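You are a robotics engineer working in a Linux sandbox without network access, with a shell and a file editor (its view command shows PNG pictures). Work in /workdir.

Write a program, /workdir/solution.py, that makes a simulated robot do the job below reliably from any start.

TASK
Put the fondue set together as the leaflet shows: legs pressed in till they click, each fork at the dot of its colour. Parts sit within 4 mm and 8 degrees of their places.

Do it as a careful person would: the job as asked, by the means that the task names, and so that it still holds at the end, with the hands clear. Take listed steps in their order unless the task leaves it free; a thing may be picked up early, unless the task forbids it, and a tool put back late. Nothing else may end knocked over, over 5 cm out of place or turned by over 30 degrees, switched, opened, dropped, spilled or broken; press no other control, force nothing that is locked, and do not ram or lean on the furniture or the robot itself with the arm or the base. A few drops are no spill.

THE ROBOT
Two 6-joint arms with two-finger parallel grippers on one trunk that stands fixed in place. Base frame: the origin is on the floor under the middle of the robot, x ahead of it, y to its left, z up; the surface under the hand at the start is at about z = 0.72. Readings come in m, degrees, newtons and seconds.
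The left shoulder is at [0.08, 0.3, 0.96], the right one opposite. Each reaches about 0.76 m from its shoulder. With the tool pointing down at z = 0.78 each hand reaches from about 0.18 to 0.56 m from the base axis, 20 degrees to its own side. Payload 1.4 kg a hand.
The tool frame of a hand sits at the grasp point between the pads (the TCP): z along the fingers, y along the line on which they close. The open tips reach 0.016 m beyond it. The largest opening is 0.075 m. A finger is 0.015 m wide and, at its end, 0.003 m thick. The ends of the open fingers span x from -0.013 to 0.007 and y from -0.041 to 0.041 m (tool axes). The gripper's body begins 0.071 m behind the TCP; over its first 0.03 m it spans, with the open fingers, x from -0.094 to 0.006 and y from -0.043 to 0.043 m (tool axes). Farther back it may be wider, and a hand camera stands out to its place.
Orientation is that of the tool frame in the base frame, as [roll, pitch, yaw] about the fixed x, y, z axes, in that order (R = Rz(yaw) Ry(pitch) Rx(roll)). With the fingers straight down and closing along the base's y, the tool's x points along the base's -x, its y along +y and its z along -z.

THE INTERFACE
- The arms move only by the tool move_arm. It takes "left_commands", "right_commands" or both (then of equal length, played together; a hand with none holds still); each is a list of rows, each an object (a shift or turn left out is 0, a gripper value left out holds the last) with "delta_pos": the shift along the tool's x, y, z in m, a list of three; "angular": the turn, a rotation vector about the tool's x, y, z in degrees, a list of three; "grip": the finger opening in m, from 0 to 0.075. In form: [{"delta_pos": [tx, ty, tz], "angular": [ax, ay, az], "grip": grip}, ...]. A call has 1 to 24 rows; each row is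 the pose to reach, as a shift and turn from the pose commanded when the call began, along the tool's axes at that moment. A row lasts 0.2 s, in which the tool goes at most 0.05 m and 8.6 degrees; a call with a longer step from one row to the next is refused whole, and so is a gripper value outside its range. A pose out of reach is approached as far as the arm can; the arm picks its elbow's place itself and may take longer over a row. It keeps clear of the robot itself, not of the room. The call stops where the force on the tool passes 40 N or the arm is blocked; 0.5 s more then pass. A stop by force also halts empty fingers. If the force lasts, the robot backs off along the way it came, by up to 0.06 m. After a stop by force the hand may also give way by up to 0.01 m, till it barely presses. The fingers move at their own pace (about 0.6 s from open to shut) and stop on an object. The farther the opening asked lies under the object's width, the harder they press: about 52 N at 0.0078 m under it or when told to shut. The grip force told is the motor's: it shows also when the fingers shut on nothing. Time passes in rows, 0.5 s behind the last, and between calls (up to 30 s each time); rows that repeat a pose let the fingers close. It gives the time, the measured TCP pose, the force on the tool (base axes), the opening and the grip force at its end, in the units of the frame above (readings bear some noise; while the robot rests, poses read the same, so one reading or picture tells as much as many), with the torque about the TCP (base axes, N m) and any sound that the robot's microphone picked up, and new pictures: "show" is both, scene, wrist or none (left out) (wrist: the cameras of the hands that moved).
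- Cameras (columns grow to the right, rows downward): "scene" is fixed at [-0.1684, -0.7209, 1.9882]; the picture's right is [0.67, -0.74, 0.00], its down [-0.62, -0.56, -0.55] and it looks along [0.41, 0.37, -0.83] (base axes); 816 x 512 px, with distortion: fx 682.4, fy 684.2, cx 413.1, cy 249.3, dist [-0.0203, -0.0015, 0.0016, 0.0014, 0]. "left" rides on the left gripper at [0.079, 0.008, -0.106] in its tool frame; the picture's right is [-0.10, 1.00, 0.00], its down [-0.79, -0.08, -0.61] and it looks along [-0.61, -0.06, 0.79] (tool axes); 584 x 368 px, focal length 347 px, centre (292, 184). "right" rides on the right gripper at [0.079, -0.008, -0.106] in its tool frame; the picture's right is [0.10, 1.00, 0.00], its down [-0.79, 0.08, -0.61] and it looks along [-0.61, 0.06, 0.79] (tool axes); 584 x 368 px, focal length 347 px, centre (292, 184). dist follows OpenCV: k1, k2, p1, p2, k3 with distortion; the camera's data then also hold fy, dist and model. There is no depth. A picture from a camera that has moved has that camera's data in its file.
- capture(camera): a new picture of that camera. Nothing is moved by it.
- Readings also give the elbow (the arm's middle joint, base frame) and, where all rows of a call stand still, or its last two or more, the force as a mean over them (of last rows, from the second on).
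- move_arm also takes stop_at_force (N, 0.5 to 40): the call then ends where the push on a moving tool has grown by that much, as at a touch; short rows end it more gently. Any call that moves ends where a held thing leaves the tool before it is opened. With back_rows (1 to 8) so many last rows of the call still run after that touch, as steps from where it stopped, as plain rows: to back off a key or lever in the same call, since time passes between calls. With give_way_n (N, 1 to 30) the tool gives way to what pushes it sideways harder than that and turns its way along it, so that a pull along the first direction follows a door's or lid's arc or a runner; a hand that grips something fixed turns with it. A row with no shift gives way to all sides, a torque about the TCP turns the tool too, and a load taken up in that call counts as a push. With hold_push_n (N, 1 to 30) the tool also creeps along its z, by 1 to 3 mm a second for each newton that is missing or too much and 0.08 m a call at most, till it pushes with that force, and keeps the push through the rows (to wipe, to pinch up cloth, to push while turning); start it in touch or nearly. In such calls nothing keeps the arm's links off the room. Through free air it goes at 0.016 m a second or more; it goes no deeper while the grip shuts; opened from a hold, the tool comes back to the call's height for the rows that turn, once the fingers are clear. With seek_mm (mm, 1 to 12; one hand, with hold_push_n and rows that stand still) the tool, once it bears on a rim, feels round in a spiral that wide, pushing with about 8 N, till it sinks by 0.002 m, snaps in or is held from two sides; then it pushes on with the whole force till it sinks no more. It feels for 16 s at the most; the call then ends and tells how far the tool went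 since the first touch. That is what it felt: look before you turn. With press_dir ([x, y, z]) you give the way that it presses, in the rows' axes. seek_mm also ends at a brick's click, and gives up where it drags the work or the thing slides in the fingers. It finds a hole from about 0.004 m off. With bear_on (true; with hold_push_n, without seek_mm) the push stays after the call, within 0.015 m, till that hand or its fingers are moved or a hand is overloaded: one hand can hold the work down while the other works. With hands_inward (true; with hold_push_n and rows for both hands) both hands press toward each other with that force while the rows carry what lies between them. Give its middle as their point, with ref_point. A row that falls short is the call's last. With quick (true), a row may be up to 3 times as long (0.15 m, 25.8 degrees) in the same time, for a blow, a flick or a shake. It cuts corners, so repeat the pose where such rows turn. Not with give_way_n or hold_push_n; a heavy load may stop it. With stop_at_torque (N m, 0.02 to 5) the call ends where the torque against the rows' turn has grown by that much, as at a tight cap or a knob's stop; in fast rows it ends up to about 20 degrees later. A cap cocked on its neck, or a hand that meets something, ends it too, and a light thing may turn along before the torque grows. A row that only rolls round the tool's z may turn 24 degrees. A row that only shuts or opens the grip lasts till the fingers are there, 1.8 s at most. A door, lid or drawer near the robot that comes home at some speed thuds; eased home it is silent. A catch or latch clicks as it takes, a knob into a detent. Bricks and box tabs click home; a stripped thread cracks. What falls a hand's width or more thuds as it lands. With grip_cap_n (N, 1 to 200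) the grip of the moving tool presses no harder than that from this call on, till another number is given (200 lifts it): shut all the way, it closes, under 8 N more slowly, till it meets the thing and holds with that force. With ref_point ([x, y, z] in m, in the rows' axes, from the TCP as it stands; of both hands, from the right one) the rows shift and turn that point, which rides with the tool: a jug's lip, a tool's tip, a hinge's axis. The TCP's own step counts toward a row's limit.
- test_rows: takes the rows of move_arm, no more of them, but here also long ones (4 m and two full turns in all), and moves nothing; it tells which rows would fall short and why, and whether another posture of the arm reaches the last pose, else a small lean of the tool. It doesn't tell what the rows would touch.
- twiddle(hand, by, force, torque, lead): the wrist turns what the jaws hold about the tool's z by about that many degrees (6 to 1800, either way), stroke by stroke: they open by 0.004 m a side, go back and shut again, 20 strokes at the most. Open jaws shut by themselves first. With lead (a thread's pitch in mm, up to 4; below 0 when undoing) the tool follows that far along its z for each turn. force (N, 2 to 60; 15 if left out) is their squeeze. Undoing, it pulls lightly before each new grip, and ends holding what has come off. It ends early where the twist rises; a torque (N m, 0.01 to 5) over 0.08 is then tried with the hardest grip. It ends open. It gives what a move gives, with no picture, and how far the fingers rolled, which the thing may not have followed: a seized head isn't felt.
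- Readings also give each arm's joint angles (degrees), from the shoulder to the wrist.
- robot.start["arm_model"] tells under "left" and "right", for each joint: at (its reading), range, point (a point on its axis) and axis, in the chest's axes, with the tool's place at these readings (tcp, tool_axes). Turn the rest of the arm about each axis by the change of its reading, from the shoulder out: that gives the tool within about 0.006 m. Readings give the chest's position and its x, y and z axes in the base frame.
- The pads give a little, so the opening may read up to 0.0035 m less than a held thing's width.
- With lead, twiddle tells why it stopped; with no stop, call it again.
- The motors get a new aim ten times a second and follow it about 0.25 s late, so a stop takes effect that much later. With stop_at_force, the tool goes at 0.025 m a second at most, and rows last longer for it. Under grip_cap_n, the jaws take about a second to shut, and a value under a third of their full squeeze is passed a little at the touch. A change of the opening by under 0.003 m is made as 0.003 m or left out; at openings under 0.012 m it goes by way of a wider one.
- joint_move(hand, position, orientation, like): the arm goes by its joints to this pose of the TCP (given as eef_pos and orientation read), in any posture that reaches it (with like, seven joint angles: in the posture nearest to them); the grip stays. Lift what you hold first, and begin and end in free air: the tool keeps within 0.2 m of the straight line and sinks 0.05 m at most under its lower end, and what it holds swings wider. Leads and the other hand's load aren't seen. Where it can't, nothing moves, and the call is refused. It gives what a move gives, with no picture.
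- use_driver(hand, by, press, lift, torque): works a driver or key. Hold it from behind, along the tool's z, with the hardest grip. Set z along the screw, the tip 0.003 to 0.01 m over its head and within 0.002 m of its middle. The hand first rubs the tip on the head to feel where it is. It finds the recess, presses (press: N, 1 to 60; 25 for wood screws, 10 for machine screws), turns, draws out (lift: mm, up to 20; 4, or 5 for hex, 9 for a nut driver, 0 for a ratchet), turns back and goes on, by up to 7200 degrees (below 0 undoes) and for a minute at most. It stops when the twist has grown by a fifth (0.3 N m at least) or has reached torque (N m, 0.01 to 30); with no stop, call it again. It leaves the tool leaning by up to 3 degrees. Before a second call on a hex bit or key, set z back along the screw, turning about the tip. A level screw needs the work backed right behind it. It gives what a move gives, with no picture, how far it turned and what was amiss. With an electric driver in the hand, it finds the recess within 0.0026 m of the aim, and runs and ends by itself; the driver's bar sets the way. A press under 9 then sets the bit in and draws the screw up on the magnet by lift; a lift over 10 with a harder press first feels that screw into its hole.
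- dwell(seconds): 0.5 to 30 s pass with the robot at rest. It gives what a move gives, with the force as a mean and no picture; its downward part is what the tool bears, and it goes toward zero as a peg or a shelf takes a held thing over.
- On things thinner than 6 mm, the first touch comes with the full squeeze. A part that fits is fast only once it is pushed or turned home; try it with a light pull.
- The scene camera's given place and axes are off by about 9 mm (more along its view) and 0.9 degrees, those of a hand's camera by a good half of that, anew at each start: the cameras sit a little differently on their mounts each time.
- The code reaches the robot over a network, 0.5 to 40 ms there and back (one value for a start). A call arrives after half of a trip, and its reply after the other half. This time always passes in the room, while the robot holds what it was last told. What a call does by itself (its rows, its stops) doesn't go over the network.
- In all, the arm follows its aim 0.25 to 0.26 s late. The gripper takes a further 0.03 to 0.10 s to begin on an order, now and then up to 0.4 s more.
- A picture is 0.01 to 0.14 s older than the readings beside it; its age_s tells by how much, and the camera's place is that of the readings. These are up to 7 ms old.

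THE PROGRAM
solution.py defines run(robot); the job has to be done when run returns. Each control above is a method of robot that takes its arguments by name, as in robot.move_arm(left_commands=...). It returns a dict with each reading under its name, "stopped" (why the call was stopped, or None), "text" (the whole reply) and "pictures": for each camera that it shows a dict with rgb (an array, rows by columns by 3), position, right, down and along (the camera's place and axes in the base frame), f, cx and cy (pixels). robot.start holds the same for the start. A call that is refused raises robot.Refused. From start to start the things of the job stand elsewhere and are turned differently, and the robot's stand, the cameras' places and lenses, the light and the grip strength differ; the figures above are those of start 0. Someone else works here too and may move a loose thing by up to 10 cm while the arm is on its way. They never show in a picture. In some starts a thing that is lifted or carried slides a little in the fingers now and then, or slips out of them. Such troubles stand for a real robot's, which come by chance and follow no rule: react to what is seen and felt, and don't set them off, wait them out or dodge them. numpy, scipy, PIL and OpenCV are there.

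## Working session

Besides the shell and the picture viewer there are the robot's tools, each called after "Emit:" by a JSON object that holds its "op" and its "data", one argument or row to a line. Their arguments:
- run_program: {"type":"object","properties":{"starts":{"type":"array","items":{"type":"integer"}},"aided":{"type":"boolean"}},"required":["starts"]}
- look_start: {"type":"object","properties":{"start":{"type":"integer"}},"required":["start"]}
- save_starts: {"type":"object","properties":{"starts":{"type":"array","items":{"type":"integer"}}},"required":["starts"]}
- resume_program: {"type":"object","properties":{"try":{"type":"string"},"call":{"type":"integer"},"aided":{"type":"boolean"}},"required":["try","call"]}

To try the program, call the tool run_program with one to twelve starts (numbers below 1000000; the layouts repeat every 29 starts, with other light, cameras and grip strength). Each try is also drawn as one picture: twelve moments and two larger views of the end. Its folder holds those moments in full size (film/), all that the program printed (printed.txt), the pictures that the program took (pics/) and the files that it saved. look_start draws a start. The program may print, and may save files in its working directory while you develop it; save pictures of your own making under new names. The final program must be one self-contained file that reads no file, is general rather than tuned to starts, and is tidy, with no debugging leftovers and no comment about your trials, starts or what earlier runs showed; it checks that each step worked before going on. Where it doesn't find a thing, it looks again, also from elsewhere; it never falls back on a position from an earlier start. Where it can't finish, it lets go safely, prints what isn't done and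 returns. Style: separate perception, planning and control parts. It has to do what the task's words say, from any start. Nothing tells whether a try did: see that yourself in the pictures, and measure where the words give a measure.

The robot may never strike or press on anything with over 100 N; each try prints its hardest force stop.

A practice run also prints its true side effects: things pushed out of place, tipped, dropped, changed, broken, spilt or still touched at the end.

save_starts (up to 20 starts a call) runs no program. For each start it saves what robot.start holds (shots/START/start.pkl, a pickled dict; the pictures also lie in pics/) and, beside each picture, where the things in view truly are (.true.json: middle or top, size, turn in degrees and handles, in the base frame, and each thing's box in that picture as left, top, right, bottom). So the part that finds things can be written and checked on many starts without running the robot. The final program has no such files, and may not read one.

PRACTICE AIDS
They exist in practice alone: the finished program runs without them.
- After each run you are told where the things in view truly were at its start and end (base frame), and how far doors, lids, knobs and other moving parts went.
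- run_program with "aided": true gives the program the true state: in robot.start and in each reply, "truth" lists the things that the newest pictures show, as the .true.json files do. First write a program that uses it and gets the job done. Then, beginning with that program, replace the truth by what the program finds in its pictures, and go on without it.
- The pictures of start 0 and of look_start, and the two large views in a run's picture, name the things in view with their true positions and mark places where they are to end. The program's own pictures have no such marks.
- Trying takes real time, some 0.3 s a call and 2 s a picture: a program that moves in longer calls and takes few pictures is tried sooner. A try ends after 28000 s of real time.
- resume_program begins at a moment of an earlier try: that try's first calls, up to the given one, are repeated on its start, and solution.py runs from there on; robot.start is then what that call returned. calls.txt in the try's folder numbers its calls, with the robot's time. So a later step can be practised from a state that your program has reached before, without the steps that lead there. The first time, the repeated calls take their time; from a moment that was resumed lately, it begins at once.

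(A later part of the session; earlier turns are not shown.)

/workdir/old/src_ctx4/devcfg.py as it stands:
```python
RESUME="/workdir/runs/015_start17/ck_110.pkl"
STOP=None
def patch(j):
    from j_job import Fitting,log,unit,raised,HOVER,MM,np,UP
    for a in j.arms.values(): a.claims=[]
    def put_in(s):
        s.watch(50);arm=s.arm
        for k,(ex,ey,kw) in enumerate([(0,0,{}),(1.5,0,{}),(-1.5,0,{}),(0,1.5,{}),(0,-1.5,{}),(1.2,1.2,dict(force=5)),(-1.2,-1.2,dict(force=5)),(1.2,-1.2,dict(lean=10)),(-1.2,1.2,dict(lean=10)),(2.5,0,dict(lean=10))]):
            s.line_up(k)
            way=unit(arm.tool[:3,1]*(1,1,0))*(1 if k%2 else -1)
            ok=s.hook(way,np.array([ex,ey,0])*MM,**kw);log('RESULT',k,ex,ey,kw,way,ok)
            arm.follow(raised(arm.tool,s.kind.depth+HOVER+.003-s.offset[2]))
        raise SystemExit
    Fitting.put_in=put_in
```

```bash
cd /workdir; ls; wc -l src/*.py; cat devsolution.py; cat src/devcfg.py src/devhooks.py
```

```text
__pycache__
ck.py
d2.py
d3.py
dev.py
devsolution.py
devworld.py
diag.py
fs.py
kin0.py
layouts.py
lg
mont.py
old
pics
runs
shots
show.py
sim.py
solution.py
src
start0
sub.py
t6.py
t8.py
t9.py
tip.py
tools.py
v
   321 src/a_geometry.py
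   246 src/b_arm.py
   303 src/c_models.py
   206 src/d_edges.py
     2 src/devcfg.py
    51 src/devhooks.py
   324 src/e_perception.py
   404 src/f_planning.py
   194 src/g_control.py
   183 src/h_eyes.py
   381 src/i_hands.py
   215 src/j_job.py
  2830 total
import os;os.environ['OMP_NUM_THREADS']='1';os.environ['OPENBLAS_NUM_THREADS']='1'
import sys,shutil;sys.dont_write_bytecode=True
shutil.copytree('/workdir/src','src',dirs_exist_ok=True);sys.path.insert(0,os.path.abspath('src'))
from j_job import *
import devhooks,devcfg,traceback
cv2.setNumThreads(1)
def run(robot):
    robot=devhooks.Counted(robot)
    if devcfg.RESUME:
        job,robot.count=devhooks.load(devcfg.RESUME,robot);job.link.reply=robot.start;getattr(devcfg,'patch',lambda j:0)(job)
    else: job=Job(robot)
    devhooks.STATE['job']=job
    try: job.run()
    except SystemExit: pass
    except Exception: devhooks.log(traceback.format_exc());print(traceback.format_exc()[-150:])
RESUME=None
STOP=None
import os,pickle,time,io,copy
import numpy as np
STATE={'job':None,'n':0}
def fmt(x):
    if isinstance(x,np.ndarray): return np.array2string(x,precision=1,suppress_small=True,separator=',',floatmode='fixed').replace(' ','')
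    if isinstance(x,(float,np.floating)): return f'{x:.2f}'
    return str(x)
def log(*a):
    j=STATE['job']
    if j is None: print(*map(fmt,a));return
    with open('log.txt','a') as f: print(f'[{j.robot.count}]',*map(fmt,a),file=f)
def shapes():
    import c_models as M
    d={'kind:'+n:k for n,k in M.KINDS.items()};d.update({'shape:'+n:k.shape for n,k in M.KINDS.items()})
    d.update({'g:'+n:v for n,v in vars(M).items() if isinstance(v,M.Shape)});return d
def dump(obj,f,robot=None):
    ids={id(v):k for k,v in shapes().items()}
    if robot is not None: ids[id(robot)]='robot'
    class P(pickle.Pickler):
        def persistent_id(s,o): return ids.get(id(o))
    with open(f,'wb') as h: P(h).dump(obj)
def load(f,robot=None):
    d=shapes();d['robot']=robot
    class U(pickle.Unpickler):
        def persistent_load(s,k): return d[k]
    return U(open(f,'rb')).load()
def shot(name,views,bodies,others=()):
    "keeps what a measurement saw, without the pixels"
    j=STATE['job']
    if j is None: return
    vs=[copy.copy(v) for v in views]
    import cv2
    for v in vs: v.rgb=cv2.imencode('.png',v.rgb)[1];v.kept={}
    os.makedirs('shots',exist_ok=True);STATE['n']+=1
    dump((vs,list(bodies),list(others)),f'shots/{j.robot.count:04d}_{name}.pkl')
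def checkpoint(name):
    j=STATE['job']
    if j is None: return
    j.link.reply=j.robot.dwell(seconds=.5);dump((j,j.robot.count),f'ck_{j.robot.count}.pkl',j.robot);log('CHECKPOINT',name,'cpu',round(time.process_time()),'t',round(j.link.reply['t']))
    import devcfg
    if getattr(devcfg,'STOP',None)==name: raise SystemExit
class Counted:
    def __init__(s,robot): s.r=robot;s.count=0;s.start=robot.start;s.Refused=robot.Refused
    def __getattr__(s,n):
        f=getattr(s.r,n)
        def g(*a,**k):
            s.count+=1;r=f(*a,**k)
            if n!='capture':
                with open('raw.txt','a') as h: print(s.count,n,{x:y for x,y in k.items() if 'commands' not in x},[(x[:1],len(y)) for x,y in k.items() if 'commands' in x],r.get('stopped'),'|',' ; '.join(l for l in r.get('text','').split('\n') if not any(w in l[:40] for w in ('chest','elbow','joints allow','joint angles','wrist_torque','orientation'))),file=h)
            return r
        return g
```

```bash
cd /workdir; cat src/a_geometry.py src/b_arm.py src/c_models.py
```

```text
import re
from contextlib import suppress
from copy import copy
from dataclasses import dataclass, field
from functools import cached_property
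from itertools import combinations, permutations, product

import cv2
import numpy as np
from scipy.optimize import linear_sum_assignment
from scipy.sparse.csgraph import dijkstra
from scipy.spatial import ConvexHull
from scipy.spatial.transform import Rotation

# =============================================================================
# Geometry: poses are 4x4 matrices, lengths are in metres, angles in degrees
# =============================================================================

from devhooks import log, shot, checkpoint  # dev
MM = 0.001
UP = np.array([0.0, 0.0, 1.0])


def turn(vector):
    """Rotation matrix of a rotation vector given in degrees."""
    return cv2.Rodrigues(np.radians(np.asarray(vector, float)))[0]


def turn_of(R):
    """Rotation vector, in degrees, of a rotation matrix."""
    return Rotation.from_matrix(R).as_rotvec(degrees=True)


def _rotation(angle, i, j):
    R = np.tile(np.eye(3), np.shape(angle) + (1, 1))
    R[..., i, i] = R[..., j, j] = np.cos(np.radians(angle))
    R[..., j, i] = np.sin(np.radians(angle))
    R[..., i, j] = -R[..., j, i]
    return R


def rot_x(angle):
    return _rotation(angle, 1, 2)


def rot_y(angle):
    return _rotation(angle, 2, 0)


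def rot_z(angle):
    return _rotation(angle, 0, 1)


def pose(R=np.eye(3), p=(0, 0, 0)):
    T = np.zeros(np.broadcast_shapes(np.shape(R)[:-2], np.shape(p)[:-1]) + (4, 4))
    T[..., :3, :3], T[..., :3, 3], T[..., 3, 3] = R, p, 1
    return T


def inverse(T):
    return np.linalg.inv(T)


def apply(T, points):
    """Points carried by a pose, or by each of a stack of poses."""
    return np.asarray(points) @ np.swapaxes(T[..., :3, :3], -1, -2) + (T[:3, 3] if T.ndim == 2 else T[:, None, :3, 3])


def shifted(T, shift):
    return pose(T[..., :3, :3], T[..., :3, 3] + shift)


def raised(T, height):
    return shifted(T, UP * height)


def nudged(T, step):
    """T after a step: a shift and a turn (radians) about its origin, both in world axes."""
    return pose(cv2.Rodrigues(np.asarray(step[3:], float))[0] @ T[:3, :3], T[:3, 3] + step[:3])


def step_between(A, B):
    """The step that nudges A to B."""
    return np.r_[B[:3, 3] - A[:3, 3], np.radians(turn_of(B[:3, :3] @ A[:3, :3].T))]


def between(A, B, share):
    return nudged(A, step_between(A, B) * share)


def apart(A, B):
    """The distance and the angle between two poses."""
    step = step_between(A, B)
    return norm(step[:3]), np.degrees(norm(step[3:]))


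def norm(v, axis=None):
    return np.linalg.norm(v, axis=axis)


def unit(v):
    return v / np.maximum(np.linalg.norm(v, axis=-1, keepdims=True), 1e-12)


def wrap(angle, period=360.0):
    return (angle + period / 2) % period - period / 2


def bearing(v):
    return np.degrees(np.arctan2(v[..., 1], v[..., 0]))


def heading(angle):
    return rot_z(angle)[..., 0]


def yaw_of(T):
    return bearing(T[:3, 0])


def tilt_of(T):
    return np.degrees(np.arccos(np.clip(T[2, 2], -1, 1)))


def align(a, b):
    """The least rotation that takes direction a to direction b."""
    a, b = unit(np.asarray(a, float)), unit(np.asarray(b, float))
    axis = np.cross(a, b)
    if norm(axis) < 1e-9:
        return np.eye(3) if a @ b > 0 else turn(180 * unit(np.cross(a, [0.3, 0.5, 0.8])))
    return turn(unit(axis) * np.degrees(np.arctan2(norm(axis), a @ b)))


def lattice(reach, step, axes=np.eye(3)):
    """Shifts on a grid that reaches so far along each of the axes."""
    ticks = [np.arange(-np.floor(r / s + 1e-6), np.floor(r / s + 1e-6) + 1) * s
             for r, s in zip(np.broadcast_to(reach, 3), np.broadcast_to(step, 3))]
    return np.stack(np.meshgrid(*ticks, indexing="ij"), -1).reshape(-1, 3) @ np.transpose(axes)


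class Body:
    """Something with a shape and a pose."""

    def __init__(self, shape, T, name=""):
        self.shape, self.pose, self.name = shape, T, name

    def at(self, T):
        return Body(self.shape, T, self.name)

    @property
    def place(self):
        return self.pose[:3, 3]

    @property
    def middle(self):
        return apply(self.pose, self.shape.bounds.mean(0))

    @property
    def skin(self):
        return apply(self.pose, self.shape.skin)


class Shape:
    """A rigid body made of tubes and convex blocks, with the edges that a camera can see on it.

    The builder methods take millimetres; everything else is in metres.
    """

    def __init__(self):
        self.tubes, self.blocks, self.walls = [], [], []
        self.points, self.tangents = np.zeros((0, 3)), np.zeros((0, 3))
        self.spacing = np.zeros(0)

    def _edge(self, points, tangents, length):
        self.points = np.vstack([self.points, points])
        self.tangents = np.vstack([self.tangents, tangents])
        self.spacing = np.r_[self.spacing, np.full(len(points), length / len(points))]
        return self

    def circle(self, z, r, at=(0, 0), frame=np.eye(4), arc=(0, 360)):
        span = np.radians(arc[1] - arc[0])
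        count = 8 * int(np.clip(round(span * r / 18), 2, 12))
        a = np.radians(arc[0]) + span * (np.arange(count) + 0.5) / count
        points = np.c_[at[0] + r * np.cos(a), at[1] + r * np.sin(a), np.full(count, z)] * MM
        tangents = np.c_[-np.sin(a), np.cos(a), 0 * a]
        return self._edge(apply(frame, points), tangents @ frame[:3, :3].T, span * r * MM)

    def line(self, *corners, frame=np.eye(4)):
        corners = apply(frame, np.array(corners, float) * MM)
        for a, b in zip(corners, corners[1:]):
            count = 4 * int(np.clip(round(norm(b - a) / 0.012), 1, 10))
            along = (np.arange(count)[:, None] + 0.5) / count
            self._edge(a + (b - a) * along, np.tile(unit(b - a), (count, 1)), norm(b - a))
        return self

    def tube(self, z, r, hole=0, at=(0, 0), frame=np.eye(4), edges="TtBw"):
        """A cone or cylinder over the heights z. Edges: T/B outer top/bottom, t/b inner, w wall."""
        r, hole = np.broadcast_to(r, 2), np.broadcast_to(hole, 2)
        for letter, height, radius in zip("BTbt", [*z, *z], [*r, *hole]):
            if letter in edges and radius > 0:
                self.circle(height, radius, at, frame)
        centred = frame @ pose(p=(at[0] * MM, at[1] * MM, 0))
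        self.tubes.append((inverse(centred), np.r_[z, r, hole] * MM))
        if "w" in edges:
            self.walls.append((centred, np.r_[z, r] * MM))
        return self

    def block(self, corners, frame=np.eye(4)):
        corners = apply(frame, np.array(corners, float) * MM)
        planes = np.unique(ConvexHull(corners).equations.round(7), axis=0)
        self.blocks.append((planes, corners))
        return self

    def box(self, x, y, z, frame=np.eye(4), edges=True):
        corners = list(product(x, y, z))
        if edges:
            for i, bit in product(range(8), (1, 2, 4)):
                if not i & bit:
                    self.line(corners[i], corners[i | bit], frame=frame)
        return self.block(corners, frame)

    def joined(self, shape, frame):
        """Adds another shape at a pose."""
        self.tubes += [(back @ inverse(frame), sizes) for back, sizes in shape.tubes]
        self.walls += [(frame @ centred, sizes) for centred, sizes in shape.walls]
        self.points = np.vstack([self.points, apply(frame, shape.points)])
        self.tangents = np.vstack([self.tangents, shape.tangents @ frame[:3, :3].T])
        self.spacing = np.r_[self.spacing, shape.spacing]
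        for _, corners in shape.blocks:
            self.block(corners / MM, frame)
        return self

    @cached_property
    def skin(self):
        """Points all over the outside of the body."""
        points = []
        for frame, (z0, z1, r0, r1, _, _) in self.tubes:
            for share in np.linspace(0, 1, 2 + int((z1 - z0) / 0.012)):
                r = r0 + (r1 - r0) * share
                a = np.linspace(0, 2 * np.pi, 4 + int(r / 0.0015), endpoint=False)
                ring = np.c_[r * np.cos(a), r * np.sin(a), 0 * a + z0 + (z1 - z0) * share]
                points.append(apply(inverse(frame), ring))
        for _, corners in self.blocks:
            points += [np.linspace(a, b, 2 + int(norm(b - a) / 0.015)) for a, b in combinations(corners, 2)]
        return np.unique(np.vstack(points).round(5), axis=0)

    @cached_property
    def bounds(self):
        return np.array([self.skin.min(0) - MM, self.skin.max(0) + MM])

    @cached_property
    def radius(self):
        """The radius of a ball round the body's middle that holds it."""
        return norm(self.skin - self.bounds.mean(0), axis=1).max() + MM

    def outline(self, eye):
        """Edge points, their tangents and spacing, with the walls' outlines as seen from the eye."""
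        points, tangents, spacing = [self.points], [self.tangents], [self.spacing]
        for frame, (z0, z1, r0, r1) in self.walls:
            e = (eye - frame[:3, 3]) @ frame[:3, :3]
            cosine = (r0 + (r1 - r0) * (e[2] - z0) / (z1 - z0)) / max(np.hypot(e[0], e[1]), 1e-6)
            if abs(cosine) > 0.97:
                continue
            count = int(np.clip((z1 - z0) / 0.002, 3, 30))
            along = (np.arange(count)[:, None] + 0.5) / count
            for side in (1, -1):
                out = heading(bearing(e) + side * np.degrees(np.arccos(cosine)))
                a, b = apply(frame, [out * r0 + UP * z0, out * r1 + UP * z1])
                points.append(a + (b - a) * along)
                tangents.append(np.tile(unit(b - a), (count, 1)))
                spacing.append(np.full(count, (z1 - z0) / count))
        return np.vstack(points), np.vstack(tangents), np.concatenate(spacing)

    def hides(self, eye, points, grow=-0.3 * MM):
        """Which points lie behind this body, grown by a margin, as seen from the eye."""
        hidden = np.zeros(len(points), bool)
        for frame, (z0, z1, r0, r1, h0, h1) in self.tubes:
            p = apply(frame, points)
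            d = apply(frame, eye) - p
            dz = np.where(np.abs(d[:, 2]) < 1e-9, 1e-9, d[:, 2])
            ta, tb = (z0 - grow - p[:, 2]) / dz, (z1 + grow - p[:, 2]) / dz
            t0, t1 = np.maximum(np.minimum(ta, tb), 0), np.minimum(np.maximum(ta, tb), 1)
            slope = (r1 - r0) / (z1 - z0)
            r, dr = r0 + grow + slope * (p[:, 2] - z0), slope * dz
            a = d[:, 0] ** 2 + d[:, 1] ** 2 - dr ** 2
            b = p[:, 0] * d[:, 0] + p[:, 1] * d[:, 1] - r * dr
            t = np.array([t0, t1, np.clip(-b / np.where(np.abs(a) < 1e-12, 1e-12, a), t0, t1)])
            radial = np.hypot(p[:, 0] + t * d[:, 0], p[:, 1] + t * d[:, 1])
            hit = (t0 < t1) & (radial < r + t * dr).any(0)
            if h0 or h1:
                hit &= (radial > h0 - grow + (h1 - h0) * (p[:, 2] + t * dz - z0) / (z1 - z0)).any(0)
            hidden |= hit
        for planes, _ in self.blocks:
            outside = points @ planes[:, :3].T + planes[:, 3] - grow
            rate = (eye - points) @ planes[:, :3].T
            t = -outside / np.where(np.abs(rate) < 1e-12, 1e-12, rate)
            enter = np.where(rate <= -1e-12, t, 0).max(1, initial=0)
            leave = np.where(rate > -1e-12, t, 1).min(1, initial=1)
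            hidden |= enter < leave
        return hidden

    def distance(self, points):
        """Distance from each point to the body, below zero inside it."""
        best = np.full(len(points), np.inf)
        for frame, (z0, z1, r0, r1, h0, h1) in self.tubes:
            p = apply(frame, points)
            share = np.clip((p[:, 2] - z0) / (z1 - z0), 0, 1)
            radial = np.hypot(p[:, 0], p[:, 1])
            across = radial - r0 - (r1 - r0) * share
            if h0 or h1:
                across = np.maximum(across, h0 + (h1 - h0) * share - radial)
            along = np.maximum(z0 - p[:, 2], p[:, 2] - z1)
            outside = np.hypot(np.maximum(across, 0), np.maximum(along, 0))
            best = np.minimum(best, outside + np.minimum(np.maximum(across, along), 0))
        for planes, _ in self.blocks:
            outside = points @ planes[:, :3].T + planes[:, 3]
            worst = outside.max(1)
            if len(planes) == 6:
                worst = np.where(worst > 0, norm(np.maximum(outside, 0), axis=1), worst)
            best = np.minimum(best, worst)
        return best
from a_geometry import *

# =============================================================================
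# The robot: kinematics, the shape of a hand, and the errors of its readings
# =============================================================================

SIDES = ("left", "right")
SIGN = {"left": -1, "right": 1}
SHOULDER = {"left": np.array([0.06, 0.3, 0.96]), "right": np.array([0.06, -0.3, 0.96])}
JOINT_LOW = np.array([-148, -88, 2, -88, 2, -118.0])
JOINT_HIGH = np.array([173, 118, 175, 88, 178, 118.0])
SHOULDER_OUT, UPPER_ARM, FOREARM, WRIST = 0.02, 0.264, np.array([0.245, 0, 0.06]), 0.0739
WRIST_TO_TCP = np.array([0.0437, 0, 0.1664])
FINGERS_DOWN = np.diag([-1.0, 1.0, -1.0])
OPEN = 0.075
CAMERA_MOUNT = {"left": pose(turn([-28.47, -31.38, 91.60]), [0.0794, 0.0081, -0.106]),
                "right": pose(turn([-30.58, -27.78, 81.25]), [0.0790, -0.0078, -0.106])}


def other(side):
    return "left" if side == "right" else "right"


def attitude(azimuth, tilt, roll=0.0):
    """Fingers leaning out by tilt toward the azimuth; without roll they close level."""
    return rot_z(azimuth) @ rot_y(-tilt) @ rot_z(roll) @ FINGERS_DOWN


def forward(side, q):
    """The tool's pose, the places of shoulder, elbow and both wrist joints, and the wrist's axes."""
    s, q = SIGN[side], np.moveaxis(np.asarray(q, float), -1, 0)
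    swing = rot_z(s * q[0])
    wrist = swing @ rot_y(q[1] + q[2] + q[3] - 180)
    links = [swing[..., 0] * SHOULDER_OUT, (swing @ rot_y(q[1]))[..., 2] * UPPER_ARM,
             swing @ rot_y(q[1] + q[2] - 90) @ FOREARM, -WRIST * wrist[..., 2]]
    places = SHOULDER[side] + np.cumsum(links, 0)
    R = wrist @ rot_x(-s * (q[4] - 90)) @ rot_z(-s * q[5]) @ FINGERS_DOWN
    return pose(R, places[-1] + R @ WRIST_TO_TCP), places, wrist


def solve(side, T):
    """Joint angles for a tool pose, and the degrees that they have to spare (below zero: out of reach)."""
    s, R = SIGN[side], T[..., :3, :3]
    w = T[..., :3, 3] - R @ WRIST_TO_TCP - SHOULDER[side]
    swing = bearing(w)
    M = rot_z(-swing) @ R @ FINGERS_DOWN
    pitch = np.arctan2(M[..., 0, 2], M[..., 2, 2])
    r, z = np.hypot(w[..., 0], w[..., 1]) - SHOULDER_OUT + WRIST * np.sin(pitch), w[..., 2] + WRIST * np.cos(pitch)
    fore = np.hypot(FOREARM[0], FOREARM[2])
    cosine = (r * r + z * z - UPPER_ARM ** 2 - fore ** 2) / (2 * UPPER_ARM * fore)
    bend = np.arccos(np.clip(cosine, -1, 1))
    lift = np.arctan2(r, z) - np.arctan2(fore * np.sin(bend), UPPER_ARM + fore * np.cos(bend))
    elbow = bend + np.arctan2(FOREARM[2], FOREARM[0])
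    q = np.degrees(np.stack([np.radians(s * swing), lift, elbow, pitch + np.pi - lift - elbow,
< truncated lines 376-565 >
...librations:
            for sighting in calibration.sightings:
                sighting[3] = landmark.pose @ inverse(before) @ sighting[3]
from b_arm import *

# =============================================================================
# The fondue set: the shapes of its parts, how they may be gripped, where they belong
# =============================================================================

TABLE, MAT = 0.720, 0.729                 # heights of the table and of the mat that the parts come on
BOARD, RAIL, RACK = 17.6, 140.0, 121.5    # mm: tops of the base's board, of its rail and of the fork rack
CENTRE = (-17.5, 0.0)                     # mm in the base's frame, whose x points at the rail
SOCKETS = [tuple(CENTRE + 68.2 * heading(a)[:2]) for a in (0, 120, 240)]
CUP_RINGS = [(x, y) for y in (-113.4, 113.4) for x in (-19.5, -104.9)]
PITCH = [36.1 * (k - 2.5) for k in range(6)]
HOLES, DOTS = [(123.7, y) for y in PITCH], [(112.3, y) for y in PITCH]
LEG_SHOULDER, FORK_TIP, FORK_TOP = 84.7, -114.5, 83.5
HANDLE_BEARING = 155.0                    # the pot's handle in the leaflet's view from above


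def base_shape():
    shape, x, y = Shape(), 142.6, 147.5
    for s, z in product((1, -1), (0, BOARD)):
        shape.line((s * x, 20 - y, z), (s * x, y - 20, z)).line((20 - x, s * y, z), (x - 20, s * y, z))
    shape.box((-x, x), (-y, y), (0, BOARD), edges=False)
    shape.tube((BOARD, BOARD + 5.3), 30.8, 27.5, CENTRE, edges="TtBb")
    for at in CUP_RINGS:
        shape.tube((BOARD, BOARD + 4.2), 26.8, 23.65, at, edges="TtBb")
    for at in SOCKETS:
        shape.tube((BOARD, BOARD + 15.2), 10.6, 6.5, at)
    shape.box((106.5, 134.7), (-125.6, 125.6), (128.5, RAIL))
    for side in ((111.8, 123.3), (-123.3, -111.8)):
        shape.box((111.8, 130.1), side, (BOARD, 128.5))
    for hole, dot in zip(HOLES, DOTS):
        shape.circle(RAIL, 4, hole).circle(RAIL + 0.3, 5, dot)
    return shape


def rack_shape():
    shape = Shape().box((-125.2, 125.2), (-13.2, 13.2), (109.5, RACK))
    for side in ((111, 122.6), (-122.6, -111)):
        shape.box(side, (-9.2, 9.2), (0, 109.5))
    return shape


def ring_shape():
    shape = Shape().tube((0, 12.3), 51.6, 45.2, edges="TtBbw")
    for angle in (0, 120, 240):
        frame = pose(rot_z(angle))
        shape.tube((0, 8.5), 8.7, 4.2, (68, 0), frame).box((50.6, 60.5), (-4.8, 4.8), (0, 8.5), frame, edges=False)
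        for y in (4.8, -4.8):
            shape.line((52, y, 8.5), (59, y, 8.5), frame=frame)
    return shape


def handle_shape():
    frame = pose(rot_y(90), (0.066, 0, 0.0565))
    return Shape().tube((0, 19.3), 5, frame=frame, edges="w").tube((19.3, 82), (7.7, 9.9), frame=frame, edges="TBw")


def pot_shape():
    return (Shape().tube((17, 76.3), 66.3, 63.6, edges="Ttbw").tube((6, 17), (55, 66.3), edges="")
            .tube((0, 6), 44, edges="").joined(HANDLE, np.eye(4)))


def guard_shape():
    return (Shape().tube((0, 3.8), 61, 55, edges="").tube((3.8, 6.4), 68.5, 55, edges="TB")
            .tube((6.4, 9), (68.5, 39.5), (55, 37), edges="").tube((7, 23.1), 39.5, 37.1, edges="Ttbw"))


BASE, RACK_SHAPE, HANDLE = base_shape(), rack_shape(), handle_shape()
BASE_BULK = base_shape().box((111.8, 130.1), (-112, 112), (BOARD, 128.5), edges=False)   # no reaching under the rail
HOLDER = Shape().tube((0, 19), 11.9, 6.75)
LEAFLET = (Shape().line((0, -214, 0), (0, 214, 0), (0, 214, 303), (0, -214, 303), (0, -214, 0), frame=pose(rot_y(28.4)))
           .box((0, 20), (-214, 214), (0, 303), pose(rot_y(28.4)), edges=False))
# These are in the rack's frame: the rack and the legs' holders are fixed to the mat.
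MAT_SHAPE = Shape().box((-139, 220), (-21, 885), (-9, 0), edges=False)
TABLE_TOP = Shape().box((-164, 700), (-290, 925), (-20, 40), edges=False)
NEXT_TABLE = Shape().box((-50, 800), (1025, 1500), (-20, 100), edges=False)
RIGHT_SIDE = (Shape().box((-900, -290), (-500, 25), (-729, 500), edges=False)
              .box((-900, 900), (-500, -310), (-729, 900), edges=False))      # the chest of drawers and the wall
RACK_FROM_BASE = np.array([-0.04, -0.43, 0])                                  # roughly
HOLDERS_AT = (0.19, 0.804, 0)
ELBOW_ROOM = Shape().tube((-50, 100), 120, edges="")      # the space that a hand needs round a part


@dataclass
class Grip:
    """A way to hold a part: the tool's pose in the part's frame, and the width between the pads."""
    tool: np.ndarray
    width: float
    cost: float


def pinch(point, azimuth, tilt, level, short=0.0):
    """The tool's pose when the fingertips' lowest corner is level with a point (mm) of the part.

    The upright line through that point crosses the middle of the pads so many mm higher up, or
    lies beyond their middle by short.
    """
    R = attitude(0, tilt)
    u, _, v = R @ np.insert(FINGER_PROFILE[[0, 1, 2, 3, -1]], 1, 0, axis=1).T
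    share = (v.min() + level - v) / (np.roll(v, -1) - v + 1e-9)
    crossings = (u + share * (np.roll(u, -1) - u))[(share >= 0) & (share < 1)]
    middle = np.clip(crossings.mean(), *((crossings.max() - 12, np.inf) if tilt > 0 else (-np.inf, crossings.min() + 12)))
    return pose(rot_z(azimuth) @ R, (np.array(point) - rot_z(azimuth) @ (middle + short * np.sign(tilt), 0, v.min())) * MM)


def grips_across(width, heights, level, tilts, lean_cost, shorts=(0,)):
    """Grips across a round part; heights maps each height of the fingertips to its cost."""
    return [Grip(pinch((0, 0, z), 0, tilt, level(z), short), width * MM,
                 cost + lean_cost * ((tilt - 10) / 30) ** 2 + 0.25 * short)
            for z, cost in heights.items() for tilt in tilts for short in shorts if not short or abs(tilt) >= 40]


def grips_with_tips(width, heights):
    """Grips that reach only just past the axis of a rod, and so can take it off the table."""
    grips = []
    for z, tilt in product(heights, (60, 70, 80, 90, 105, -45, -60, -75, -90, -105)):
        R = attitude(0, tilt)
        corners = np.insert(FINGER_PROFILE, 1, 0, axis=1) @ R.T
        tip = corners[np.argmax(corners[:, 0] * tilt)]
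        grips.append(Grip(pose(R, ((np.sign(tilt) * (width / 2 - 2.3), 0, z) - tip) * MM), width * MM, 1.0))
    return grips


def grips_on_wall(radius, width, z, level, angles, tilts, lean_cost):
    """Grips with one finger inside a round wall and one outside."""
    return [Grip(pinch(radius * heading(angle) + UP * z, angle + way, tilt, level), width * MM,
                 lean_cost * ((tilt - 10) / 30) ** 2)
            for angle in angles for way in (90, -90) for tilt in tilts]


@dataclass(eq=False)
class Kind:
    """A kind of part."""
    name: str
    shape: Shape
    grips: list
    turns: np.ndarray     # the turns about its axis that leave it looking the same
    depth: float          # how far it goes down into its place
    play: float           # how far off it may be and still go in
    colours: dict         # the least share that each of its colours has in a picture of it
    count: int = 1

    @property
    def is_rod(self):
        return self.name in ("leg", "fork")

    def resting(self, R, spot):
        """Its pose when it is turned like this and rests with its middle over a spot."""
        middle = R @ self.shape.bounds.mean(0)
        return pose(R, spot - middle * (1, 1, 0) - UP * (self.shape.skin @ R[2]).min())


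ROUND = np.arange(0, 360, 10.0)
TILTS = (-60, -50, -40, -30, -20, -10, 0, 10, 20, 30, 40, 45, 50, 54, 57, 60)
LEANS = (-10, 5, 20, 35, 45)
KINDS = {kind.name: kind for kind in (
    Kind("burner", Shape().tube((0, 29.7), 26.05, 22.65).tube((0, 4), 22.65, edges="T"),
         grips_across(51.8, {10: 0, 17: 0.4}, lambda z: 8, TILTS, 0.5, (0, 8, 15)), ROUND, 5.3 * MM, 1.6 * MM,
         {"grey": 0.06}),
    Kind("tin", Shape().tube((0, 35.2), 21.35, edges="TBw").circle(35.4, 18.9),
         grips_across(42.7, {26.5: 0, 23: 0.8, 15: 1}, lambda z: 5, TILTS, 0.4, (0, 7)), ROUND, 25 * MM, 1.0 * MM, {"blue": 0.12}),
    Kind("cover", Shape().tube((0, 24.9), 29.85, 26.8, edges="TBw").tube((23.9, 26.9), 28, 11.7, edges="Ttb"),
         grips_across(59.7, {6: 0, 13: 0.4}, lambda z: 8, TILTS, 0.8, (0, 8)), ROUND, 8 * MM, 0.7 * MM, {"brass": 0.4}),
    Kind("snuffer", Shape().tube((0, 4.5), 10, edges="").tube((4.5, 7.3), 19.6, edges="TBw")
         .tube((7.3, 26), 7.3, edges="TBw"),
         grips_across(14.6, {11: 0, 15: 0.5}, lambda z: 7, TILTS, 0.5), ROUND, 4.5 * MM, 1.5 * MM, {"grey": 0.25}),
    Kind("leg", Shape().tube((0, LEG_SHOULDER), 5.7, edges="TBw").tube((LEG_SHOULDER, 96.3), 2.95, edges="Tw"),
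         grips_across(11.4, {45: 0, 57: 0.1, 68: 0.4}, lambda z: 10, TILTS, 0.3) + grips_with_tips(11.4, (45, 60, 75)),
         ROUND, 15.2 * MM, 0.8 * MM, {"black": 0.4}, 3),
    Kind("cup", Shape().tube((0, 34.4), (20.5, 26.8), (17.4, 24)).tube((0, 4.6), 17.9, edges="T"),
         grips_across(53, {19: 0, 24: 0.5}, lambda z: 34 - z, TILTS, 0.3, (0, 8, 15, 21)), ROUND, 4.2 * MM, 3 * MM,
         {"green": 0.1, "grey": 0}, 4),
    Kind("fork", Shape().tube((0, FORK_TOP), (6.55, 6.85), edges="TBw").circle(65.6, 6.85).tube((-9, 0), 3.7, edges="w")
         .tube((-17, -9), (1.6, 3.7), edges="w").tube((-88, -17), 1.6, edges="w").tube((FORK_TIP, -88), 3, edges=""),
         grips_across(13.6, {18: 0.1, 33: 0, 48: 0.2}, lambda z: 10, (20, 30, 40, 50, 55, 60, 65, 70), 0.1)
         + grips_with_tips(13.6, (20, 40, 60)), ROUND, -FORK_TIP * MM, 1.2 * MM, {"orange": 0.15}, 6),
    Kind("ring", ring_shape(), grips_on_wall(48.4, 6.4, 2.5, 9.8, (35, 48, 60, 72, 85), LEANS, 0.6),
         np.array([0, 120, 240.0]), 11.6 * MM, 1.2 * MM, {"black": 0.3}),
    Kind("pot", pot_shape(), grips_on_wall(65, 2.7, 53, 23, range(40, 321, 20), LEANS, 0.6),
         np.array([0.0]), 6 * MM, 1.2 * MM, {"grey": 0.1, "orange": 0.05}),
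    Kind("guard", guard_shape(), grips_on_wall(38.3, 2.4, 12, 11, (0,), LEANS, 0.6), ROUND, 3.8 * MM, 1.5 * MM,
         {"grey": 0.25}))}


FORKS_IN_RACK = [pose(p=(x * MM, 0, RACK * MM)) for x in PITCH]
HOLDERS_IN_ROW = [pose(p=(0, y * MM, 0)) for y in (-50, 0, 50)]
FULL_RACK, FULL_HOLDERS = rack_shape(), Shape()
for _frame in FORKS_IN_RACK:
    FULL_RACK.joined(KINDS["fork"].shape, _frame)
for _frame in HOLDERS_IN_ROW:
    FULL_HOLDERS.joined(HOLDER, _frame).joined(KINDS["leg"].shape, _frame)


class Part(Body):
    """One part of the set."""

    def __init__(self, kind, T):
        super().__init__(kind.shape, T, kind.name)
        self.kind = kind
        self.origin = T           # where it was last taken from
        self.seat = None          # where it sits, once it is in its place

    @property
    def stuck(self):
        """How far it has to be drawn along its axis to come free: a rod stands only in a hole."""
        return self.kind.depth + 0.004 if self.kind.is_rod and tilt_of(self.pose) < 25 else 0.0


def on_base(base, at, z, angle=0.0):
    """The pose of something that stands at this point (mm) of the base."""
    return base.pose @ pose(rot_z(angle), np.r_[at, z] * MM)


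@dataclass(eq=False)
class Seat:
    """The place of one part: on the base or on another part, at a point (mm) and a turn in the base's axes."""
    kind: Kind
    base: Body
    bearer: Body
    at: tuple
    angle: float = 0.0
    wants: Part = None    # the part that belongs here, where not any of its kind will do

    @property
    def clear(self):
        """How far over this place a part is free of all that stands there; the tin stands out of the burner."""
        return self.kind.depth + (0.015 if self.kind.name == "cover" else 0.004)

    @property
    def pose(self):
        return pose(self.base.pose[:3, :3], self.bearer.place) @ pose(rot_z(self.angle), np.multiply(self.at, MM))

    def holds(self, T):
        """Whether a part at this pose sits well in this place."""
        turned = np.abs(wrap(yaw_of(T) - yaw_of(self.pose) - self.kind.turns)).min()
        return norm(T[:3, 3] - self.pose[:3, 3]) < 0.0036 and tilt_of(T) < 5 and turned < 5.5


STEPS = {"burner": (None, [(*CENTRE, BOARD)]),
         "tin": ("burner", [(0, 0, 4.3)]),
         "cover": ("burner", [(0, 0, 22)]),
         "snuffer": ("cover", [(0, 0, 22.2)]),
         "leg": (None, [(*at, BOARD) for at in SOCKETS]),
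         "cup": (None, [(*at, BOARD) for at in CUP_RINGS]),
         "fork": (None, [(*at, RAIL) for at in HOLES]),
         "ring": (None, [(*CENTRE, BOARD + LEG_SHOULDER)]),
         "pot": ("ring", [(0, 0, 6.3)]),
         "guard": ("pot", [(0, 0, 72.5)])}      # the leaflet's steps: what each kind of part sits on, and where


class Scene:
    """What is known of the things on the table."""

    def __init__(self):
        self.base = self.rack = self.leaflet = None
        self.holders, self.parts = [], []

    def named(self, name):
        return [part for part in self.parts if part.name == name]

    def things(self, *without):
        """The bodies that a camera can see."""
        return [body for body in (self.base, self.rack, self.leaflet, *self.holders, *self.parts)
                if body and body not in without]

    def seats(self, name):
        """The places for the parts of one kind."""
        bearer, points = STEPS[name]
        return [Seat(KINDS[name], self.base, self.named(bearer)[0] if bearer else self.base, point,
                     HANDLE_BEARING * (name == "pot")) for point in points]

    def assembly(self):
        return [self.base, *(part for part in self.parts if part.seat)]

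    def loose(self, name=None):
        """The parts, of one kind or of all, that are not in their places."""
        return [part for part in self.parts if not part.seat and name in (None, part.name)]

    def move_base(self, T):
        """Notes that the base, with all that sits on it, stands at this pose."""
        shift = pose(rot_z(yaw_of(T)), (*T[:2, 3], MAT)) @ inverse(self.base.pose)
        for body in self.assembly():
            body.pose = shift @ body.pose

    def missing(self):
        """The kinds of which not all parts have been found."""
        return [kind for kind in KINDS.values() if len(self.named(kind.name)) < kind.count]

    def ground(self, points):
        """The height of the table, the mat or the board at each of these points."""
        heights = np.full(len(points), TABLE)
        for body, shape, top in ((self.rack, MAT_SHAPE, MAT), (self.base, BASE, MAT + BOARD * MM)):
            if body:
                local = apply(inverse(body.pose), points)[:, :2]
                heights[((local > shape.bounds[0, :2]) & (local < shape.bounds[1, :2])).all(1)] = top
        return heights

    def obstacles(self, *without):
        """The bodies that a hand has to keep clear of."""
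        bodies = [Body(BASE_BULK, body.pose, body.name) if body is self.base else body for body in self.things(*without)]
        if self.rack:
            return bodies + [Body(shape, self.rack.pose) for shape in (MAT_SHAPE, NEXT_TABLE, RIGHT_SIDE)]
        return bodies + [Body(RIGHT_SIDE, pose(p=base.place + RACK_FROM_BASE)) for base in bodies]
```

```bash
cd /workdir; sed -n 50,250p src/b_arm.py
```

```text
    cosine = (r * r + z * z - UPPER_ARM ** 2 - fore ** 2) / (2 * UPPER_ARM * fore)
    bend = np.arccos(np.clip(cosine, -1, 1))
    lift = np.arctan2(r, z) - np.arctan2(fore * np.sin(bend), UPPER_ARM + fore * np.cos(bend))
    elbow = bend + np.arctan2(FOREARM[2], FOREARM[0])
    q = np.degrees(np.stack([np.radians(s * swing), lift, elbow, pitch + np.pi - lift - elbow,
                             np.pi / 2 + s * np.arcsin(np.clip(M[..., 1, 2], -1, 1)),
                             -s * np.arctan2(M[..., 1, 0], M[..., 1, 1])], -1))
    slack = np.minimum(q - JOINT_LOW, JOINT_HIGH - q).min(-1)
    return q, np.minimum(slack, (UPPER_ARM + fore - np.hypot(r, z)) / MM + 1.5)


def finger_outline(gap):
    """The edges of the fingers that the hand's own camera sees."""
    shape = Shape()
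    for s in (1, -1):
        def at(*corners):
            return [(x, s * (gap / MM / 2 + y), z) for x, y, z in corners]
        shape.line(*at((5.5, 0, 15.4), (-5, 0, 15.5), (-17.3, 0, 1.8), (-43.3, 0, -38.4)))
        shape.line(*at((5.5, 0, 15.4), (5.5, 2.6, 15.4), (7, 6.5, -13.2), (8.7, 21.8, -54.2)))
        shape.block(at((3.5, 0, 14), (-5, 0, 14), (-17, 0, 1), (-43, 0, -39), (3, 0, -57), (3, 2, 5), (3, 15, -57)))
    return shape.box((-90, 7), (-70, 70), (-80, -65), edges=False)


def hand_solid(gap, whole=False):
    """What a hand hides: its fingers and their slide, and with whole also its motor and camera."""
    shape, half = Shape(), gap / MM / 2
    for s in (1, -1):
        def at(*corners):
            return [(x, s * (half + y), z) for x, y, z in corners]
        waist = [(7, 6.5, -13.2), (7, 0, -13.2), (-27, 0, -13.2)]
        shape.block(at((5.5, 0, 15.6), (-5, 0, 15.6), (5.5, 2.6, 15.6), (-17.3, 0, 1.8), *waist))
        shape.block(at((8.7, 22, -54.2), (9, 24, -66), (9, 0, -66), (-62, 0, -66), (-62, 15, -66), *waist))
    width = max(half + 26, 45)
    shape.box((-94, 10), (-width, width), (-100, -64), edges=False)
    if whole:
        shape.tube((-200, -100), 33, at=(-45, 0), edges="").box((-15, 104), (-24, 24), (-136, -96), edges=False)
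    return shape


FINGER_PROFILE = np.array([(5.5, 15.6), (-5, 15.6), (-18, 2), (-35, -18), (-52, -31), (-75, -42), (-96, -46),
                           (-96, -66), (9, -66), (7, -13)], float)       # x and z in the tool's frame, mm


def _finger_points():
    """Points on one finger whose pad lies at y = 0."""
    rim = [np.linspace(a, b, 1 + int(norm(b - a) / (4 if max(a[1], b[1]) > 0 else 8)), endpoint=False)
           for a, b in zip(FINGER_PROFILE, np.roll(FINGER_PROFILE, -1, 0))]
    face = [(x, z) for x in range(-1, -90, -8) for z in (9, 2, -6, -14, -24, -34, -46)
            if cv2.pointPolygonTest(FINGER_PROFILE.astype(np.float32), (x, z), True) > 3]
    x, z = np.vstack([*rim, face]).T
    thickness = np.interp(z, (-66, -54, -13, 15.6), (25, 22, 6.5, 2.6))
    return np.vstack([np.c_[x, 0 * x, z], np.c_[x, thickness, z]]) * MM


def _hand_balls():
    """Centres and radii of the balls that cover a hand without its fingers."""
    slide = [(x, y, -70, 15) for x in np.linspace(-84, -3, 6) for y in np.linspace(-32, 32, 5)]
    motor = [(-45, 0, z, 32) for z in range(-95, -200, -20)]
    stick = [(x, 0, -122, 10) for x in range(-10, 80, 10)]
    camera = [(*(np.array([79.2, 0, -106]) + rot_y(-38) @ corner), 5)
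              for corner in product((-7.5, 0, 7.5), (-16, -5, 5, 16), (-18, -4))]
    return np.array([*slide, *motor, *stick, *camera]) * MM


FINGER_POINTS, HAND_BALLS = _finger_points(), _hand_balls()


def hand_balls(gap):
    """Rows of x, y, z and radius that cover a hand with this opening, in the tool's frame."""
    finger = np.c_[FINGER_POINTS + (0, gap / 2, 0), np.zeros(len(FINGER_POINTS))]
    return np.vstack([finger, finger * (1, -1, 1, 1), HAND_BALLS])


def arm_balls(side, q):
    """For each row of joint angles, the balls that cover the arm from the elbow to the wrist's motor."""
    _, (_, elbow, knuckle, wrist), axes = forward(side, q)
    centres = [elbow + (knuckle - elbow) * share for share in np.linspace(0, 1, 7)]
    centres += [(knuckle + wrist) / 2, wrist + axes[..., 0] * 0.05, wrist + axes[..., 0] * 0.075]
    centres = np.stack(centres, -2)
    return np.concatenate([centres, np.full(centres.shape[:-1] + (1,), 0.038)], -1)


def trunk(margin):
    """The robot's shoulder plate, mast and shoulders, grown by so many mm."""
    shape = Shape().box((-100, 161 + margin), (-433 - margin, 433 + margin), (790 - margin, 851 + margin), edges=False)
    for at, top, radius in (((-40, 0), 2000, 33), ((60, 300), 1003, 63), ((60, -300), 1003, 63)):
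        shape.tube((830, top + margin), radius + margin, at=at, edges="")
    return Body(shape, np.eye(4), "trunk")


TRUNK, KEEP_OUT = trunk(0), trunk(7)      # the robot refuses to take a hand, by its readings, into the latter


def arm_body(side, reading, tool, gap, margin=0.0):
    """The whole arm as one body, for the other arm to keep clear of and as a screen to its camera."""
    shape = hand_solid(gap, whole=True)
    _, places, axes = forward(side, solve(side, reading)[0])
    ends = apply(inverse(reading), [*places, places[-1] + axes[:, 0] * 0.095])
    for a, b in zip(ends, ends[1:]):
        shape.tube((-25, norm(b - a) / MM + 10), 40 + margin / MM, frame=pose(align(UP, b - a), a), edges="")
    if margin:
        shape.box((-96 - margin / MM, 100 + margin / MM), np.array([-1, 1]) * (gap / 2 + 0.025 + margin) / MM,
                  (-135, -60), edges=False)
    return Body(shape, tool, side + " arm")


class Calibration:
    """Learns, from pictures of a known body, where one hand truly is for each reading."""

    SCATTER = np.r_[[0.8 * MM] * 3, np.radians([0.15] * 3)]    # what the model cannot explain
    OFFSETS = np.array([0.5, 0.35, 0.25, 3.0, 1.5, 2.8])       # how far the joints' zeros may be off
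    SAG = np.array([0, -1.2, 0, -4.9, -7.9, 0])                # degrees that a joint gives for a metre of lever
    FOOTING = np.array([[2.25, 0, 0, 4.12, -0.66, 0.08], [-6.97, 0, 0, 0.1, 3.02, -0.57],
                        [-0.79, 0, 0, -0.48, -0.1, 0.15]])     # mm that the readings' origin moves with each zero

    def __init__(self, side):
        self.side = side
        self.mount = CAMERA_MOUNT[side]
        self.weights = np.eye(self.basis(forward(side, [0, 0, 90, 60, 90, 0])[0]).shape[1])[0]
        self.sightings = []

    def basis(self, T):
        """Pose errors: first the usual one, then those from joint zeros, sag, footing, links and the camera's seat."""
        q = solve(self.side, T)[0]
        s, R, shoulder = SIGN[self.side], T[:3, :3], SHOULDER[self.side]
        _, places, wrist = forward(self.side, q)
        axes = np.array([s * UP, wrist[:, 1], wrist[:, 1], wrist[:, 1], -s * wrist[:, 0], s * R[:, 2]])
        origins = np.array([shoulder, *places, places[-1]])

        def turns(origin, axes):
            return np.radians(np.vstack([np.cross(axes, T[:3, 3] - origin).T, np.transpose(axes)]))

        def shifts(columns):
            return np.vstack([columns * MM, 0 * columns])

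        joints, tilts, mirror = turns(origins, axes), turns(shoulder, np.eye(3)[:2]), np.diag([1.0, s, 1.0])
        sag = joints * np.cross(axes, apply(T, [-0.03, 0, -0.1]) - origins)[:, 2]
        usual = sag @ self.SAG - 1.02 * tilts[:, 1] + shifts(mirror) @ (-1.3, -1.5, -1.8)
        links = [rot_z(s * q[0]) @ rot_y(angle) for angle in (q[1], q[1] + q[2])] + [wrist]
        return np.column_stack([usual, (joints + shifts(mirror @ self.FOOTING)) * self.OFFSETS, sag[:, 1:5] * (0.4, 0.4, 1.5, 5),
                                shifts(np.eye(3)) * 1.2, tilts * 0.25, *(shifts(link) * 0.35 for link in links),
                                shifts(R) * 0.6, turns(apply(T, self.mount[:3, 3]), R.T) * 0.18])

    def truth(self, reading):
        return nudged(reading, self.basis(reading) @ self.weights)

    def reading(self, truth):
        T = truth
        for _ in range(3):
            T = nudged(truth, -self.basis(T) @ self.weights)
        return T

    def note(self, reading, camera, covariance):
        """Records that the camera was found at this pose, so surely, at this reading."""
        truth = camera @ inverse(self.mount)
        doubt = 3 * carried(truth[:3, 3] - camera[:3, 3]) @ covariance @ carried(truth[:3, 3] - camera[:3, 3]).T
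        white = np.linalg.inv(np.linalg.cholesky(doubt + np.diag(self.SCATTER ** 2)))
        self.sightings.append([white, self.basis(reading), reading, truth])


def carried(lever):
    """Turns the step of a pose into the step of a point that rides with it at this lever."""
    carry = np.eye(6)
    carry[:3, 3:] = np.cross(np.eye(3), lever).T
    return carry


def learn(calibrations, landmark=None):
    """Fits the arms' errors to their sightings, trusting the odd ones less.

    A landmark, on which all sightings were taken, is shifted and turned on the table to suit them.
    """
    size = len(calibrations[0].weights) - 1
    total = size * len(calibrations) + 3
    rows = []
    for n, calibration in enumerate(calibrations):
        for white, basis, reading, truth in calibration.sightings:
            A = np.zeros((6, total))
            A[:, n * size:(n + 1) * size] = basis[:, 1:]
            if landmark:
                A[:, -3:] = -carried(truth[:3, 3] - landmark.place)[:, [0, 1, 5]] * (0.03, 0.03, 0.1)
            rows.append((white @ A, white @ (step_between(reading, truth) - basis[:, 0])))
    if not rows:
        return
    A, y = (np.array(column) for column in zip(*rows))
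    trust = np.ones(len(rows))
    for _ in range(5):
        weighted = (A * trust[:, None, None]).reshape(-1, total)
        x = np.linalg.solve(np.eye(total) + weighted.T @ A.reshape(-1, total), weighted.T @ y.ravel())
        trust = 1 / (1 + (norm(A @ x - y, axis=1) / 4) ** 4)
    for n, calibration in enumerate(calibrations):
        calibration.weights = np.r_[1, x[n * size:(n + 1) * size]]
    if landmark:
        before, landmark.pose = landmark.pose, nudged(landmark.pose, [0.03 * x[-3], 0.03 * x[-2], 0, 0, 0, 0.1 * x[-1]])
        for calibration in calibrations:
            for sighting in calibration.sightings:
                sighting[3] = landmark.pose @ inverse(before) @ sighting[3]
```

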